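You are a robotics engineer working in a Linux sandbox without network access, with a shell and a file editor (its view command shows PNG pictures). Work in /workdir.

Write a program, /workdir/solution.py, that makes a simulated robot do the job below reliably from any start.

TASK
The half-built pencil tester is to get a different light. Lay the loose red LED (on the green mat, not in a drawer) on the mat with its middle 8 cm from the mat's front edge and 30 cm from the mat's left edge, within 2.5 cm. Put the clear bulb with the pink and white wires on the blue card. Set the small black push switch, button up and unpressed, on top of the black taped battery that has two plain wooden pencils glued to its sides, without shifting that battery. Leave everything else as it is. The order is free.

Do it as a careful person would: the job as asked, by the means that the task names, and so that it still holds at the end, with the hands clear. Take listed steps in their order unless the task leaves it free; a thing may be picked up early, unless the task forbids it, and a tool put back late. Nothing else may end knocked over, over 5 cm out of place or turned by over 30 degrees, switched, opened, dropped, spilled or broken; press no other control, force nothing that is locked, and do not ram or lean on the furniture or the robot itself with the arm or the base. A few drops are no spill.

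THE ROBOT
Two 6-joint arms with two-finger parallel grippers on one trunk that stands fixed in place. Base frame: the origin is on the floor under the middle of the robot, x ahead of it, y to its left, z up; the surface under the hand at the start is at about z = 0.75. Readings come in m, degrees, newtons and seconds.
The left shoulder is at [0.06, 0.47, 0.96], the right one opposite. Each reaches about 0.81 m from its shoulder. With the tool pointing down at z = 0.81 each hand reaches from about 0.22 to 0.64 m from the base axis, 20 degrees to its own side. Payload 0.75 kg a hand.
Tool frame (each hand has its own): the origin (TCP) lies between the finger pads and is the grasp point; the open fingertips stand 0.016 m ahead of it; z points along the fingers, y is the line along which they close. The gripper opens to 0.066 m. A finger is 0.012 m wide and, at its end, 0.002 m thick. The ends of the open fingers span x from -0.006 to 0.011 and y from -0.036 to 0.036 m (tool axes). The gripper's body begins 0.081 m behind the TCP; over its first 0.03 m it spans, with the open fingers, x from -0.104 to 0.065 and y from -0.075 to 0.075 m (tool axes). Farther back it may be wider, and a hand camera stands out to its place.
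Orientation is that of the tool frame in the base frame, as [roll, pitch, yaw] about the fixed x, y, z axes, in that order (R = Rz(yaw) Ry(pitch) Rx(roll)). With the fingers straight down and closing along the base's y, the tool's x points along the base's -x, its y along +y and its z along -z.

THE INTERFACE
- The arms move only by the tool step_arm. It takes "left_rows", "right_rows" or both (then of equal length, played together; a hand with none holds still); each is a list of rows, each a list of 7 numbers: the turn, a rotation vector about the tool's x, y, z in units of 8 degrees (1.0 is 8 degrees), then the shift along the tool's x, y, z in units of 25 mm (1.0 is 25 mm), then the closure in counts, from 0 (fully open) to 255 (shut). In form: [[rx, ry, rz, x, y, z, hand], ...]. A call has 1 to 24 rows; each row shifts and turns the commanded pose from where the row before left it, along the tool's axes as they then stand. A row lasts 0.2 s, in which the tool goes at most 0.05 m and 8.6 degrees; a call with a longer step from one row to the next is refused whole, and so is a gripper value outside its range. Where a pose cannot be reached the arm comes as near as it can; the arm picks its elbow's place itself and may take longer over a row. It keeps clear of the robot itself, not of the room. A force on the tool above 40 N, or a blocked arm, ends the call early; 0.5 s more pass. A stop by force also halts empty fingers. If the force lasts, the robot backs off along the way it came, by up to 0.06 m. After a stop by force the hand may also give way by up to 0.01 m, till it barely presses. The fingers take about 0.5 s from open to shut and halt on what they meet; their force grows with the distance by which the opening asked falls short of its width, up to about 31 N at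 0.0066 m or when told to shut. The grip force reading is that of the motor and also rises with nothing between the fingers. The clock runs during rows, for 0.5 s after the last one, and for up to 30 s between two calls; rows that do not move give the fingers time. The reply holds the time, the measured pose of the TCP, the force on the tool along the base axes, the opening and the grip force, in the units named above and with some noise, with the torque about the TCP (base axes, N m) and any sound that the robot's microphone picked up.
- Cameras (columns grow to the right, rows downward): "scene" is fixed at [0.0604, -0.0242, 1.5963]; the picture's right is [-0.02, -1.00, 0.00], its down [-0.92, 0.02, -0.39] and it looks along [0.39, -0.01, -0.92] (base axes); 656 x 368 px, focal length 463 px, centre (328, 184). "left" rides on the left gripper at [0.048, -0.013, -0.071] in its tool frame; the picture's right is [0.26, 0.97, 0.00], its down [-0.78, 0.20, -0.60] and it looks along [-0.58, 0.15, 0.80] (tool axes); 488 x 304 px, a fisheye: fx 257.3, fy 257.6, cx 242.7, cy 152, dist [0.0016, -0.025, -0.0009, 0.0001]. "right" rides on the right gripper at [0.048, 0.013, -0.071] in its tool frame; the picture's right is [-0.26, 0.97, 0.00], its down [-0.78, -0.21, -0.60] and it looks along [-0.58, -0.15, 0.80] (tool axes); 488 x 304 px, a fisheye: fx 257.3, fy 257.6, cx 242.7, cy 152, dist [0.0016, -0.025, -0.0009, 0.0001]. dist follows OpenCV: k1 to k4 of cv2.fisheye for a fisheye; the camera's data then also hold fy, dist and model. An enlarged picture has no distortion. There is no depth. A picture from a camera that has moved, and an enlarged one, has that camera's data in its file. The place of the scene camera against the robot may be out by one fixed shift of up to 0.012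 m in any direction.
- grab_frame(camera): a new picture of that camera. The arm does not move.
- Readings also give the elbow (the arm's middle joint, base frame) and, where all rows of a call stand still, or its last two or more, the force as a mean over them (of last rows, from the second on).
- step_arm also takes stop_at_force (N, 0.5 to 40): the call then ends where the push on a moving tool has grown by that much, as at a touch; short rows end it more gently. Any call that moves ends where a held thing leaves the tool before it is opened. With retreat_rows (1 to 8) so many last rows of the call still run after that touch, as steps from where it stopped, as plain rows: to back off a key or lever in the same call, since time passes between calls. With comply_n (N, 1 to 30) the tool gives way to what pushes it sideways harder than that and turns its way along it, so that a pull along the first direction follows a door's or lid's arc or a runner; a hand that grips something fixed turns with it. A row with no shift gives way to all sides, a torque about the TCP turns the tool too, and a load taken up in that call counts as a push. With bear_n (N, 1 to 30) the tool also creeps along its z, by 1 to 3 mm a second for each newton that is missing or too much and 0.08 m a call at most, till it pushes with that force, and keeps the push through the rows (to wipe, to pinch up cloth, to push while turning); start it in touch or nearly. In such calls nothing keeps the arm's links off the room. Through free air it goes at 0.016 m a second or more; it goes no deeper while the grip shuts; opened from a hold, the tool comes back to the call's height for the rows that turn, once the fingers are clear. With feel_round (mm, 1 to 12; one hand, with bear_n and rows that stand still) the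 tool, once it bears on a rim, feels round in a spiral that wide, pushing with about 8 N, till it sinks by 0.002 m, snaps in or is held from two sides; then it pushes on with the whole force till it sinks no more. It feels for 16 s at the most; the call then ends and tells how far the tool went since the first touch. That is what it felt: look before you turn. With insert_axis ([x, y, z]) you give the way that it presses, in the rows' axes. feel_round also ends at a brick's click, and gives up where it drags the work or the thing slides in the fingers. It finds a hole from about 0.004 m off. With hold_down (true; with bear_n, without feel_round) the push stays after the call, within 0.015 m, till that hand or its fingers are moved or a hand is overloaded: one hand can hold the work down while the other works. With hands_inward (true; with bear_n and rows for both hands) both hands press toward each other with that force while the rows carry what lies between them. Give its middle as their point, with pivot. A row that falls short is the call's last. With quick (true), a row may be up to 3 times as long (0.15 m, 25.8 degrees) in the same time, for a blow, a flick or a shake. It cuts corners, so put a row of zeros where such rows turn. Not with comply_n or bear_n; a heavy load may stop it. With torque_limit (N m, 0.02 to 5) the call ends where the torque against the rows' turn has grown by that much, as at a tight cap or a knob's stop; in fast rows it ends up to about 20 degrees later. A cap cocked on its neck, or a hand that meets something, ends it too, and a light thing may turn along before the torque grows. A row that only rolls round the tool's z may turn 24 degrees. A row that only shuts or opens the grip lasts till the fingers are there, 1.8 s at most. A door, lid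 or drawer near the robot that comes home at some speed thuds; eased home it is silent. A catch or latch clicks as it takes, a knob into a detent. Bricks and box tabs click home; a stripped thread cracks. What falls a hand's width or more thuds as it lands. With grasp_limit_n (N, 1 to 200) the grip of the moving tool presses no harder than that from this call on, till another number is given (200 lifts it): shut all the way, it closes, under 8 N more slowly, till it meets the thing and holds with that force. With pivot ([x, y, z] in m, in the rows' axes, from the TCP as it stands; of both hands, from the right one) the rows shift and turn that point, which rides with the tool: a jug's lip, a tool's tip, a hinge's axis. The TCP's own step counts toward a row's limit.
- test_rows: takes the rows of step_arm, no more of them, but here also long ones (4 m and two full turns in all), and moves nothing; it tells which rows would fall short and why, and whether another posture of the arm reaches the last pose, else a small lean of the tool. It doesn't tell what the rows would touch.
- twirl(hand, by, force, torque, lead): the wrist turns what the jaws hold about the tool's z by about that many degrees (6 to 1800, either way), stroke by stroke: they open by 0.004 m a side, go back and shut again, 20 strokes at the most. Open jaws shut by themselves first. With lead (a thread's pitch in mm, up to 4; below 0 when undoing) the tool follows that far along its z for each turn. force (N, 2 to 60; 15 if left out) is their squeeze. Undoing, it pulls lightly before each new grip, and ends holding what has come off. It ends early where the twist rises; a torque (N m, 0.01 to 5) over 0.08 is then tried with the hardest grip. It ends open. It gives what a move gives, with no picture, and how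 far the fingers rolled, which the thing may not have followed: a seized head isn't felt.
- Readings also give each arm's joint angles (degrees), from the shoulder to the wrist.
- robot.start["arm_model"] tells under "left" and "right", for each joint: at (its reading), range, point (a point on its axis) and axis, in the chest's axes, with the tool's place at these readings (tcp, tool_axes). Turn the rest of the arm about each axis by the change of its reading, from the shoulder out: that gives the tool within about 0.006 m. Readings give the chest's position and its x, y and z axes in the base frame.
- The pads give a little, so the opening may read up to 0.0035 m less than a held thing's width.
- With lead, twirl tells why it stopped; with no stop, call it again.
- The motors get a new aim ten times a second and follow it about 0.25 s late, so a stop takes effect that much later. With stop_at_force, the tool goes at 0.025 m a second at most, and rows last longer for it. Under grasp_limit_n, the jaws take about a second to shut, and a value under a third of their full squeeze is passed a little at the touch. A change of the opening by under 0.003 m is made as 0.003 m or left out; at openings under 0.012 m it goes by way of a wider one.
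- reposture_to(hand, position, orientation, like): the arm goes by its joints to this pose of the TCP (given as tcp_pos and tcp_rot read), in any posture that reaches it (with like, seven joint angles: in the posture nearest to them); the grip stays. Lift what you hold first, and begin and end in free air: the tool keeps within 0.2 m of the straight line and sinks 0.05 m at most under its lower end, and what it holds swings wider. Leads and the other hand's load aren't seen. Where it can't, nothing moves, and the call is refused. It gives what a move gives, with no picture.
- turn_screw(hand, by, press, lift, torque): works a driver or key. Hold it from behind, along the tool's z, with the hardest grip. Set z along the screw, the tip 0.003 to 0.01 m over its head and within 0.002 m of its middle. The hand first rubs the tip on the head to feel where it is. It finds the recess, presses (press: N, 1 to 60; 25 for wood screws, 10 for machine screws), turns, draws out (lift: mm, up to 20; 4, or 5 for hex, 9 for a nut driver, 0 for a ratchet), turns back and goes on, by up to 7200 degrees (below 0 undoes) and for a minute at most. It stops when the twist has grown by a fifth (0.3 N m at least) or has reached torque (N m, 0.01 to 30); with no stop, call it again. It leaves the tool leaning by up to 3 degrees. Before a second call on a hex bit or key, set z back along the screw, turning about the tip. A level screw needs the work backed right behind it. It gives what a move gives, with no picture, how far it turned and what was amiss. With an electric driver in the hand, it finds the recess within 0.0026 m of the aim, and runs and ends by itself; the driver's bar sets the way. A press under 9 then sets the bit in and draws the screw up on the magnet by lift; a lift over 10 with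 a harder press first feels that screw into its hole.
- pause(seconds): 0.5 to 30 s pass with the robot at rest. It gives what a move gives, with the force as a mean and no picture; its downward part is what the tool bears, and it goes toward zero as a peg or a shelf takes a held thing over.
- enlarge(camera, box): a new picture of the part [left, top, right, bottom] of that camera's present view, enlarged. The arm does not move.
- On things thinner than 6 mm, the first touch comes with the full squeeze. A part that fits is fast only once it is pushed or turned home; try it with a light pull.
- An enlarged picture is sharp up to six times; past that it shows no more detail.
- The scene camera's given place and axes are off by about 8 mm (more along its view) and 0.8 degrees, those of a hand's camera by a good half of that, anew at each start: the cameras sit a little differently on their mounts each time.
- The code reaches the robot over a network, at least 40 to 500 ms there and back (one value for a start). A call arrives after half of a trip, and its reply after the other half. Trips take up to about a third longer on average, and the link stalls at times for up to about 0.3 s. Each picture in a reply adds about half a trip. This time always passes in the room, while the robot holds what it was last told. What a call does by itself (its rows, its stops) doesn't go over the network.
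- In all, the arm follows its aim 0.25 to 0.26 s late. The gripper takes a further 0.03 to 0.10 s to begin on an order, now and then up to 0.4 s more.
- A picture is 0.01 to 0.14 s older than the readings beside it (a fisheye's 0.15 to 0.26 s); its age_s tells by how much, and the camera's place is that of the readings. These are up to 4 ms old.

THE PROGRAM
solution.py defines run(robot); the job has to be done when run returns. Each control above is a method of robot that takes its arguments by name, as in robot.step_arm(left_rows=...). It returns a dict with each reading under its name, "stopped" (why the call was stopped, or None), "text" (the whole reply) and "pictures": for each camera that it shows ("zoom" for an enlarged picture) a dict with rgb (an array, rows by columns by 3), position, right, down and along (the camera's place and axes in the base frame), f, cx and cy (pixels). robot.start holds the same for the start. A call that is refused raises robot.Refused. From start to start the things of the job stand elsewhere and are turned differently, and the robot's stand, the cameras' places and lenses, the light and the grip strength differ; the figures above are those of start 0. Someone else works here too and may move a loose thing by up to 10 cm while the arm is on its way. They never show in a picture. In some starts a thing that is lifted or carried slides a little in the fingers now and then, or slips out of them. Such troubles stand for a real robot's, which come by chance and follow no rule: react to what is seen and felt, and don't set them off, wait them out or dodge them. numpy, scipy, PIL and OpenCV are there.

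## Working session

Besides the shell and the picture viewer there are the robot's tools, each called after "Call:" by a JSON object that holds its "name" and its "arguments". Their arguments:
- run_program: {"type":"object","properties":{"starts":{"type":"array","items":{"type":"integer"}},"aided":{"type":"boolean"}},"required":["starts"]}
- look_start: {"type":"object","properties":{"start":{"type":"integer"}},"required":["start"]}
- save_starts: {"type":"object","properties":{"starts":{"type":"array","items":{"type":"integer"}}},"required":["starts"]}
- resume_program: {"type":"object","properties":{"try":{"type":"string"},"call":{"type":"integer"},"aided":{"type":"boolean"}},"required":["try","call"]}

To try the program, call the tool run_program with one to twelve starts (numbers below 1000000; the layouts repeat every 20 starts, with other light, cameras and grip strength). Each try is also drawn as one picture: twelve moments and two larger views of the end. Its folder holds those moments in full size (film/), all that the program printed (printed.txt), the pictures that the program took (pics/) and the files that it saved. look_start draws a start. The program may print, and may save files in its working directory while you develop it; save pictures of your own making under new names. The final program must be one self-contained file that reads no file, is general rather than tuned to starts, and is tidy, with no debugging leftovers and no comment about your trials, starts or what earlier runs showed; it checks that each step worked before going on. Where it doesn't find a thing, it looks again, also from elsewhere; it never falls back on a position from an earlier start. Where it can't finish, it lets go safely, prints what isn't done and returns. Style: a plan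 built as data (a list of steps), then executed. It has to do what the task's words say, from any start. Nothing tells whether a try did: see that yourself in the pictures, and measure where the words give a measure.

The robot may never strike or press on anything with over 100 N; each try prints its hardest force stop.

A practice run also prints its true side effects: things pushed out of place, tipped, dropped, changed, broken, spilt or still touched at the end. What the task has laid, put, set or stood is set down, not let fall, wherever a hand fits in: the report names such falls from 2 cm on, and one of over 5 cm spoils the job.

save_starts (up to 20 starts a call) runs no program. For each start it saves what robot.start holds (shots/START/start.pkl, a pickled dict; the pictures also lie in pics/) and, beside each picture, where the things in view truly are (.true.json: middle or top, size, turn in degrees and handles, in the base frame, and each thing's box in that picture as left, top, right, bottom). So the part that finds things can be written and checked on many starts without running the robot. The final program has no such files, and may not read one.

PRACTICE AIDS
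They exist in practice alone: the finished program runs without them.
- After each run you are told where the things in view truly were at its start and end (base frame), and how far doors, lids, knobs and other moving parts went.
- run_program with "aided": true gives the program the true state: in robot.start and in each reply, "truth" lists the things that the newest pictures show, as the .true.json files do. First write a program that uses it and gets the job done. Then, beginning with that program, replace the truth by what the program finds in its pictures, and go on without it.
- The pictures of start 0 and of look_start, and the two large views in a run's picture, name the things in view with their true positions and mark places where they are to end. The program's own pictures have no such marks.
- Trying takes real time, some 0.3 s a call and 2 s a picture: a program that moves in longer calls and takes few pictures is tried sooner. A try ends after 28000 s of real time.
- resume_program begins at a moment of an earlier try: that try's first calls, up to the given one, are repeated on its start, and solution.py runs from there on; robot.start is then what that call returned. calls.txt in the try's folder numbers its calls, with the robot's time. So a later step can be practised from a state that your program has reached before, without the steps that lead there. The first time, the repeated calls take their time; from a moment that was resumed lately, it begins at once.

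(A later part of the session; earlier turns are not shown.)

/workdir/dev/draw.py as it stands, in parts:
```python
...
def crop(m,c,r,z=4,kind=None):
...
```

```bash
cd /workdir && ls runs/006_start4; cut -c1-150 runs/006_start4/log.txt
```

```text
calls.txt
film
film.png
log.txt
pics
printed.txt
recs.pkl
solution.py
survey0.jpg
survey1.jpg
survey2.jpg
survey3.jpg
tracks.jpg
open 0.044 -> 0.0441 0.0
mount [ 1.5 -3.  -1.7]
  look [  0.3 -12.8   0.2] [-0.5 -0.7 -0. ]
open 0.044 -> 0.0441 0.2
mount [ 2.1 -5.5 -2.6]
  look [-1.  -8.3  0.8] [ 0.4  0.  -0.3]
survey 0
  find wired bulb [ 252.2 -292.8    0. ] 94 sc 0.70 1
  find blue card [  95.5 -444.8    0. ] 90 sc 0.81 1
  find battery [ 203. -232.    0.] 9 sc 0.95 1
PLAN wired bulb right lean -16 skew 0 open 16 spot [19.   0.   0.8] -40 blue card
open 0.0162 -> 0.016 0.1
  look [ 0.7 -5.   0.6] [-0.5 -0.1 -0.5]
35s move r 1 to [ 252.2 -292.    36.3] -86 miss [-0.6  0.1 -2.6] 0.3deg op 16.0
  look [ 1.2  2.4 -0.3] [ 0.1 -0.3  0.2]
  track 0 wired bulb [ 251.9 -292.3    0. ] 94 sc 0.77 d [-0.3  0.5  0. ] 0
37s move r 1 to [ 251.9 -291.5   17.3] -86 miss [-0.2 -0.3 -2.1] 0.4deg op 16.0
38s move r 1 to [ 251.9 -291.5   17.3] -86 miss [-0.3  0.  -2.5] 0.4deg op 16.0
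39s move r 1 to [ 251.9 -291.5   17.3] -86 miss [1.2 1.  0.8] 0.4deg op 16.0
  look [ 1.  -0.9 -0.2] [-0.  -0.  -0.1]
  track 1 wired bulb [ 252.2 -292.1    0. ] 94 sc 0.72 d [0.3 0.2 0. ] 0
41s move r 1 to [ 252.2 -291.4    4.8] -86 miss [1.5 2.3 4.1] 0.7deg op 16.0
42s move r 1 to [ 252.2 -291.4    4.8] -86 miss [-1.2 -0.5 -0.6] 0.2deg op 16.0
44s move r 1 to [ 252.2 -291.4    4.8] -86 miss [-0.1  0.6  0.9] 0.3deg op 16.0
45s move r 1 to [ 252.2 -291.4    4.8] -86 miss [1.1 0.  0.6] 0.0deg op 16.0
46s move r 1 to [ 252.2 -291.4    4.8] -86 miss [ 1.1 -0.1  0.8] 0.1deg op 16.0
  look [ 0.7 -1.   0.1] [ 0.  0. -0.]
  track 2 wired bulb [ 251.9 -292.8    0. ] 95 sc 0.43 d [-0.4 -0.7  0. ] 1
48s move r 1 to [ 251.8 -292.     4.3] -85 miss [-1.8 -1.1 -2.4] 0.3deg op 16.1
49s move r 1 to [ 251.8 -292.     4.3] -85 miss [-2.  -0.9 -1. ] 0.5deg op 16.0
50s move r 1 to [ 251.8 -292.     4.3] -85 miss [0.8 0.5 0.3] 0.5deg op 16.0
51s move r 1 to [ 251.8 -292.     4.3] -85 miss [0.4 0.4 0.2] 0.2deg op 16.0
52s move r 1 to [ 251.8 -292.     0.8] -85 miss [2.  0.6 1.9] 0.4deg op 16.0
  look [ 0.8 -0.7  0. ] [ 0. -0. -0.]
54s move r 1 to [ 251.8 -292.    -0.6] -85 miss [2.3 0.7 2.8] 0.5deg op 16.3
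  look [ 0.5 -1.1 -0.3] [-0.  -0.1 -0.1]
touch gap 0.6 [ 2.8 -0.4  0.6]
open 0 -> 0.0044 13.0
58s move r 1 to [ 253.5 -290.8   14.1] -85 miss [0.7 0.4 3.5] 0.7deg op 4.4
  look [ 0.5 -1.4 -0.6] [ 0.  0. -0.]
  look [0.1 0.1 0.2] [ 0. -0.  0.]
  find wired bulb none
  track 3 wired bulb none
62s move r 10 to [ 206.7 -329.3   22.1] -99 miss [-0.3 -1.1 -0.1] 0.3deg op 4.4
  look [ 0.9 -0.8  0. ] [ 0.1  0.  -0.1]
65s move r 10 to [ 152.4 -375.3   17.1] -115 miss [ 0.4 -1.1 -0.8] 0.3deg op 4.4
  look [ 0.4 -0.8 -0.1] [ 0.1 -0.   0. ]
68s move r 10 to [  96.  -425.2   17.1] -130 miss [ 0.1  0.1 -0.8] 0.2deg op 4.4
  look [-0.1 -0.2 -0. ] [0.1 0.  0. ]
  look [-0. -0.  0.] [ 0. -0.  0.]
  track 4 blue card [  97.2 -444.8    0. ] 89 sc 0.89 d [1.6 0.  0. ] -1
70s move r 1 to [  97.9 -425.2   10.9] -131 miss [0.4 2.1 1.2] 0.4deg op 4.4
71s move r 1 to [  97.9 -425.2   10.9] -131 miss [ 0.7 -2.8  0. ] 0.5deg op 4.4
72s move r 1 to [  97.9 -425.2   10.9] -131 miss [-1.6 -0.3  0.1] 0.3deg op 4.4
  look [ 0.1 -0.6 -0. ] [-0. -0.  0.]
  look [-0.1 -0.  -0.1] [ 0.  0. -0.]
  find wired bulb none
  track 5 wired bulb none
75s move r 1 to [  97.9 -425.2    6.4] -131 miss [1.2 0.8 1.9] 0.5deg op 4.4
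76s move r 1 to [  97.9 -425.2    6.4] -131 miss [-0.6 -0.3 -1.1] 0.4deg op 4.4
77s move r 1 to [  97.9 -425.2    6.4] -131 miss [-0.5 -0.4 -0.9] 0.8deg op 4.4
78s move r 1 to [  97.9 -425.2    6.4] -131 miss [1.5 1.1 0.5] 0.5deg op 4.4
80s move r 1 to [  97.9 -425.2    6.4] -131 miss [-0.2  0.5  0.4] 0.3deg op 4.4
  look [ 0.1 -0.7 -0.1] [-0.  -0.  -0.1]
  look [-0. -0.  0.] [-0.  0.  0.]
  find wired bulb none
  track 6 wired bulb none
82s move r 1 to [  97.9 -425.2    2.4] -131 miss [-0.7 -0.9 -0.1] 0.3deg op 4.4
  look [ 0.2 -0.8 -0.2] [-0.1 -0.  -0. ]
touch gap -0.7 [-0.5 -1.7 -0.7]
open 0.014199999999999999 -> 0.0144 0.0
86s move r 1 to [  97.1 -426.1   32.5] -131 miss [-0.1  0.4  0.3] 0.6deg op 14.4
  look [ 0.4 -0.9  0. ] [-0.  -0.1 -0. ]
  track 7 wired bulb [  96.4 -429.     0.8] 48 sc 0.78 d [-1.  -3.2  0. ] -1
88s move r 1 to [  97.5 -426.6   52.8] -132 miss [-0.1  0.6  0.2] 0.1deg op 14.4
open 0.02 -> 0.0203 0.0
90s move r 1 to [  97.4 -425.9   60. ] -131 miss [-0.5  0.1  0.7] 0.2deg op 20.3
survey 1
  find wired bulb [  96.7 -429.     0. ] 49 sc 0.73 1
  find blue card [  97.6 -446.     0. ] 90 sc 0.81 1
  find red LED [  62.7 -109.8    0. ] -90 sc 0.78 1
  find battery [ 203.4 -232.     0. ] 9 sc 0.95 1
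PLAN red LED left lean -8 skew 0 open 16 spot [  80.  -313.7    0. ] -90 None
open 0.0162 -> 0.016 0.1
  look [1.5 2.6 0.5] [0.9 0.1 0.3]
109s move l 1 to [  62.7 -110.2   35.7] 90 miss [-0.2  1.6  0.4] 0.3deg op 16.0
  look [ 0.  -2.7 -0.4] [-0.2 -0.1 -0.5]
  track 8 red LED [  62.4 -110.4    0. ] -90 sc 0.77 d [-0.3 -0.7  0. ] -0
111s move l 1 to [  62.4 -110.9   16.7] 90 miss [-0.6  0.6 -0.8] 0.1deg op 16.0
  look [1.8 0.5 0.4] [-0.  0. -0.]
  track 9 red LED [  62.7 -110.9    0. ] -90 sc 0.75 d [ 0.3 -0.5  0. ] 0
113s move l 1 to [  62.7 -111.3    4.2] 90 miss [ 1.  -0.9  0.9] 0.2deg op 16.0
114s move l 1 to [  62.7 -111.3    4.2] 90 miss [ 0.1  0.3 -0.8] 0.3deg op 16.0
  look [ 1.8  0.7 -0.7] [ 0.1  0.1 -0. ]
  track 10 red LED [  62.5 -109.6    0. ] -90 sc 0.73 d [-0.2  1.3  0. ] 0
116s move l 1 to [  62.5 -110.1    3.7] 90 miss [ 0.8  0.4 -0.8] 0.6deg op 16.0
117s move l 1 to [  62.5 -110.1    3.7] 90 miss [-0.2  0.1 -0.1] 0.3deg op 16.0
118s move l 1 to [  62.5 -110.1    0.2] 90 miss [ 0.2 -0.7  1.2] 0.4deg op 16.0
  look [ 1.7  0.4 -0.2] [0.  0.1 0. ]
touch gap 0.5 [ 1.9 -0.3  0.5]
open 0 -> 0.0044 13.7
122s move l 1 to [  60.  -111.4   13.1] 90 miss [0.2 1.1 0.5] 0.3deg op 4.4
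  look [ 1.1  0.9 -0.5] [-0.   0.1 -0. ]
  look [ 0.1 -0.1  0.1] [-0. -0.  0.]
  find red LED none
  track 11 red LED none
126s move l 11 to [  70.3 -206.9   16.1] 90 miss [-1.8 -1.  -0.8] 0.2deg op 4.4
  look [ 1.9 -0.4 -0.2] [-0.1  0.   0.2]
130s move l 11 to [  80.  -314.1   16.1] 90 miss [-1.3  0.5  0.1] 0.2deg op 4.4
  look [ 1.7 -0.3 -0.4] [-0.1 -0.   0.2]
131s move l 1 to [  80.  -314.1    9.1] 90 miss [-1.1 -1.2 -0.1] 0.4deg op 4.4
  look [ 2.1  0.3 -0.1] [0.  0.1 0. ]
  look [ 0. -0.  0.] [-0. -0. -0.]
  find red LED none
  track 12 red LED none
133s move l 1 to [  80.  -314.1    4.6] 90 miss [ 0.3 -3.7  3.1] 0.8deg op 4.4
134s move l 1 to [  80.  -314.1    4.6] 90 miss [-0.5  0.7 -0.4] 0.4deg op 4.4
  look [ 2.1  0.3 -0.2] [0.1 0.1 0. ]
  look [ 0.   0.1 -0.1] [ 0.  0. -0.]
  find red LED none
  track 13 red LED none
137s move l 1 to [  80.  -314.1    4.1] 90 miss [1.  0.7 0.4] 0.4deg op 4.4
138s move l 1 to [  80.  -314.1    4.1] 90 miss [ 0.7 -0.   1. ] 0.2deg op 4.4
139s move l 1 to [  80.  -314.1    4.1] 90 miss [ 0.5 -1.3  0.9] 0.3deg op 4.4
140s move l 1 to [  80.  -314.1    4.1] 90 miss [ 0.3 -0.9  0.2] 0.3deg op 4.4
142s move l 1 to [  80.  -314.1    0.6] 90 miss [0.2 0.  0.5] 0.1deg op 4.4
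  look [1.7 0.2 0. ] [ 0.  -0.   0.1]
touch gap 0.0 [2.  0.3 0. ]
open 0.014199999999999999 -> 0.0144 0.0
146s move l 1 to [  80.4 -314.3   31.7] 90 miss [ 0.4 -2.2  1.3] 0.3deg op 14.4
  look [ 2.1  0.3 -0.5] [ 0.1 -0.   0.1]
  track 14 red LED [  82.2 -313.9    0. ] -89 sc 0.77 d [ 2.2 -0.2  0. ] 1
147s move l 1 to [  82.9 -316.2   52.4] 90 miss [-0.1  1.8 -1.1] 0.2deg op 14.4
open 0.02 -> 0.0203 0.2
150s move l 1 to [  83.  -314.1   60. ] 90 miss [-0.4  0.7 -1.6] 0.1deg op 20.3
survey 2
  find red LED [  82.8 -314.     0. ] -89 sc 0.83 1
  find push switch [ 241.2 -366.3    0. ] 72 sc 0.76 1
  find battery [ 203.8 -232.4    0. ] 9 sc 0.95 1
  find blue card [  98.1 -446.4    0. ] 90 sc 0.80 1
PLAN push switch right lean -16 skew 0 open 24 spot [ 8.  -3.5 18. ] 10 battery
open 0.0235 -> 0.0234 0.1
  look [ 1.1 -5.7  1.4] [-0.3 -0.  -0.5]
166s move r 1 to [ 241.4 -365.6   37.6] -108 miss [ 1.2 -0.9 -1.6] 0.4deg op 23.4
  look [ 0.1  4.5 -1.4] [ 0.1 -0.3  0.3]
  track 15 push switch [ 240.2 -365.8    0. ] 72 sc 0.78 d [-1.   0.5  0. ] 0
167s move r 1 to [ 240.5 -365.1   18.6] -108 miss [-1.8  0.3 -1.3] 0.2deg op 23.4
169s move r 1 to [ 240.5 -365.1   18.6] -108 miss [2.1 2.  3.3] 0.3deg op 23.4
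170s move r 1 to [ 240.5 -365.1   18.6] -108 miss [1.5 1.9 2.5] 0.3deg op 23.4
171s move r 1 to [ 240.5 -365.1   18.6] -108 miss [0.2 0.4 0.2] 0.2deg op 23.4
  look [ 0.2 -1.1 -0.3] [-0. -0. -0.]
  track 16 push switch [ 240.1 -366.     0. ] 72 sc 0.75 d [-0.2 -0.2  0. ] 0
173s move r 1 to [ 240.3 -365.3    6.1] -108 miss [-0.9 -1.8 -3.5] 0.3deg op 23.4
174s move r 1 to [ 240.3 -365.3    6.1] -108 miss [-1.4 -1.5 -2.3] 0.4deg op 23.4
175s move r 1 to [ 240.3 -365.3    6.1] -108 miss [-0.6  0.5  0.6] 0.2deg op 23.4
177s move r 1 to [ 240.3 -365.3    6.1] -108 miss [-0.1 -0.2  1.4] 0.2deg op 23.4
178s move r 1 to [ 240.3 -365.3    6.1] -108 miss [ 0.  -0.1  1.2] 0.1deg op 23.4
  look [ 0.3 -0.6 -0.4] [ 0.  0. -0.]
  track 17 push switch [ 239.9 -366.2    0. ] 72 sc 0.70 d [-0.2 -0.2  0. ] 0
179s move r 1 to [ 240.1 -365.5    5.6] -108 miss [0.1 0.3 0.1] 0.1deg op 23.4
181s move r 1 to [ 240.1 -365.5    2.1] -108 miss [-0.7 -0.3  0.1] 0.2deg op 23.4
  look [ 0.5 -0.5  0.1] [ 0.  -0.1 -0.1]
touch gap -0.3 [-0.2 -0.8 -0.3]
open 0 -> 0.0122 11.8
184s move r 1 to [ 238.5 -365.    14. ] -108 miss [ 0.8  0.6 -1.6] 0.3deg op 12.2
  look [ 0.  -1.5 -0.2] [-0.1 -0.  -0. ]
  look [0.1 0.  0.1] [ 0. -0.  0.]
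  track 18 push switch [ 239.8 -364.9   10.2] 72 sc 0.58 d [0.8 1.6 0. ] 0
187s move r 8 to [ 234.2 -322.    17.1] -124 miss [-2.4 -0.7 -2.1] 0.4deg op 12.2
  look [ 0.6 -0.2  0.4] [ 0.1  0.1 -0. ]
190s move r 8 to [ 225.2 -276.5   27.1] -143 miss [-1.9  1.1  2.7] 0.3deg op 12.2
  look [ 0.2 -0.4 -0. ] [0.1 0.1 0. ]
193s move r 8 to [ 211.3 -234.7   32.1] -161 miss [ 1.  -0.4  0.1] 0.3deg op 12.2
  look [ 0.4 -0.1  0.2] [0.1 0.1 0. ]
  look [0. 0. 0.] [ 0. -0. -0.]
  track 19 battery [ 212.6 -231.1    0. ] 9 sc 0.57 d [8.8 1.3 0. ] 0
195s move r 1 to [ 220.  -233.5   28.1] -161 miss [ 0.1 -0.8  0.9] 0.3deg op 12.2
  look [ 0.2 -0.2 -0.1] [ 0.  -0.  -0.1]
  look [0. 0. 0.] [ 0.  0. -0.]
  find push switch none
  track 20 push switch none
197s move r 1 to [ 220.  -233.5   23.6] -161 miss [-0.1 -2.3 -0.6] 0.3deg op 12.2
198s move r 1 to [ 220.  -233.5   23.6] -161 miss [ 0.8 -0.4 -0.8] 0.2deg op 12.2
200s move r 1 to [ 220.  -233.5   23.6] -161 miss [1.1 1.9 2. ] 0.3deg op 12.2
201s move r 1 to [ 220.  -233.5   23.6] -161 miss [-0.9 -1.1 -0.9] 0.3deg op 12.2
202s move r 1 to [ 220.  -233.5   23.6] -161 miss [0.4 3.4 4.8] 0.5deg op 12.2
  look [ 0.1 -0.5  0. ] [-0.1 -0.1  0. ]
  look [0.  0.1 0.1] [ 0. -0. -0.]
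  find push switch none
  track 21 push switch none
205s move r 1 to [ 220.  -233.5   23.1] -161 miss [-1.5 -0.9 -3.3] 0.2deg op 12.2
206s move r 1 to [ 220.  -233.5   23.1] -161 miss [-1.6 -1.2 -3.1] 0.2deg op 12.2
207s move r 1 to [ 220.  -233.5   23.1] -161 miss [ 0.2 -1.1 -2.3] 0.4deg op 12.2
208s move r 1 to [ 220.  -233.5   23.1] -161 miss [1.5 1.  2.1] 0.1deg op 12.2
209s move r 1 to [ 220.  -233.5   23.1] -161 miss [1.3 1.1 1.2] 0.1deg op 12.2
211s move r 1 to [ 220.  -233.5   19.6] -161 miss [-0.2  0.1  0.4] 0.2deg op 12.2
  look [ 0.1 -0.2  0. ] [-0. -0. -0.]
touch gap -0.1 [-0.1 -0.1 -0.1]
open 0.0215 -> 0.0211 0.1
214s move r 1 to [ 219.6 -232.7   50.5] -161 miss [-0.3  1.6  3.7] 0.5deg op 21.1
  look [-0.2 -0.3  0.1] [-0.   0.1 -0.1]
  find push switch none
  track 22 push switch none
216s move r 1 to [ 219.1 -231.4   74.4] -161 miss [0.4 0.4 0.8] 0.2deg op 21.1
open 0.02 -> 0.0211 0.1
218s move r 1 to [ 219.3 -230.8   76.9] -161 miss [-0.1 -0.2  1.7] 0.0deg op 21.1
survey 3
end 221.5
```

View /workdir/runs/006_start4/tracks.jpg

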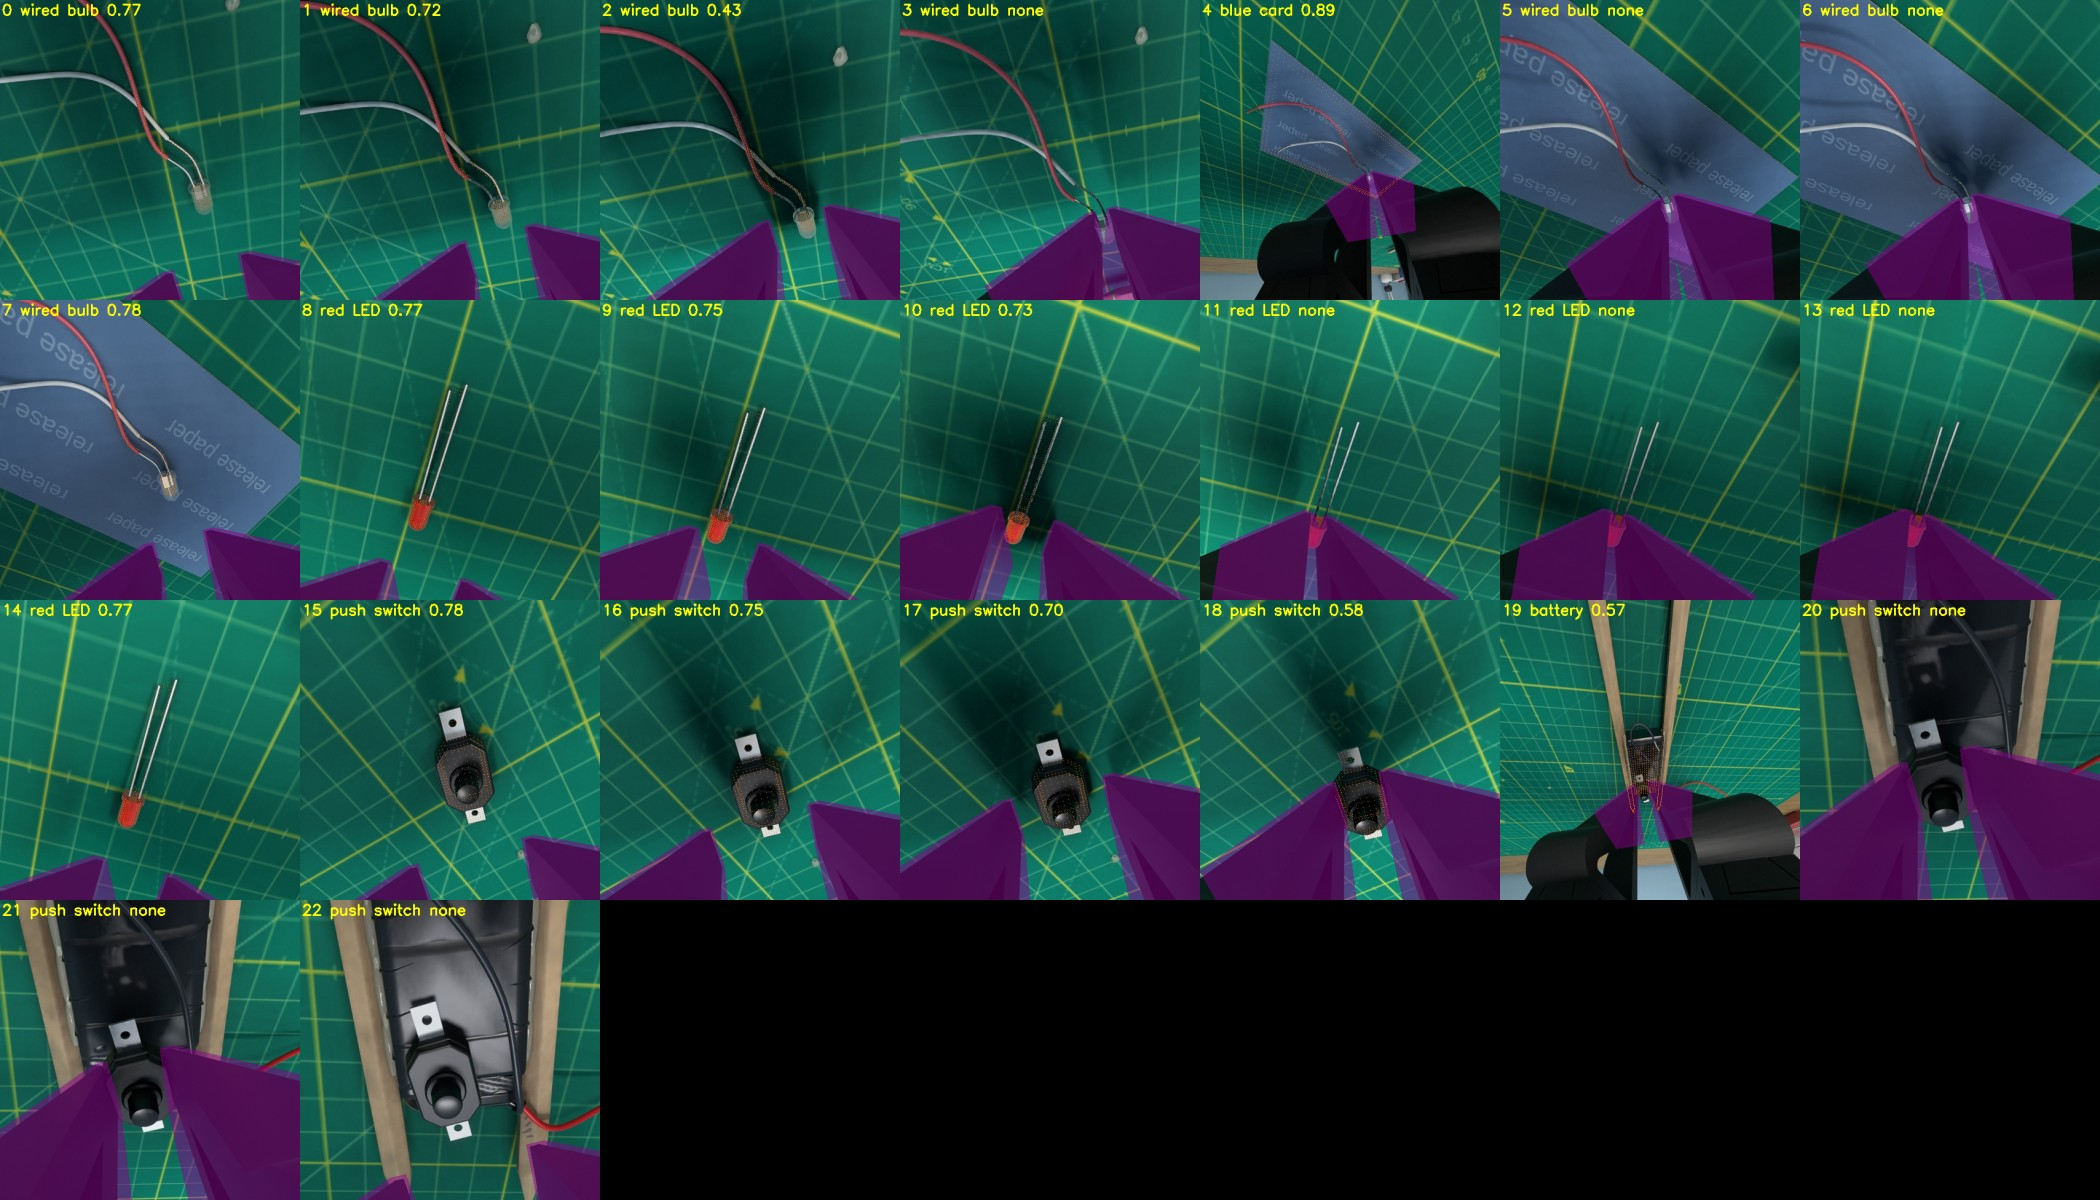

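```bash
cd /workdir && python3 - <<'E'
from PIL import Image
im=Image.open('runs/006_start4/survey3.jpg');print(im.size)
a=im.crop((400,330,950,750)).resize((1375,1050),Image.LANCZOS);a.save('v/a.png')
E
```

```text
(1117, 800)
```

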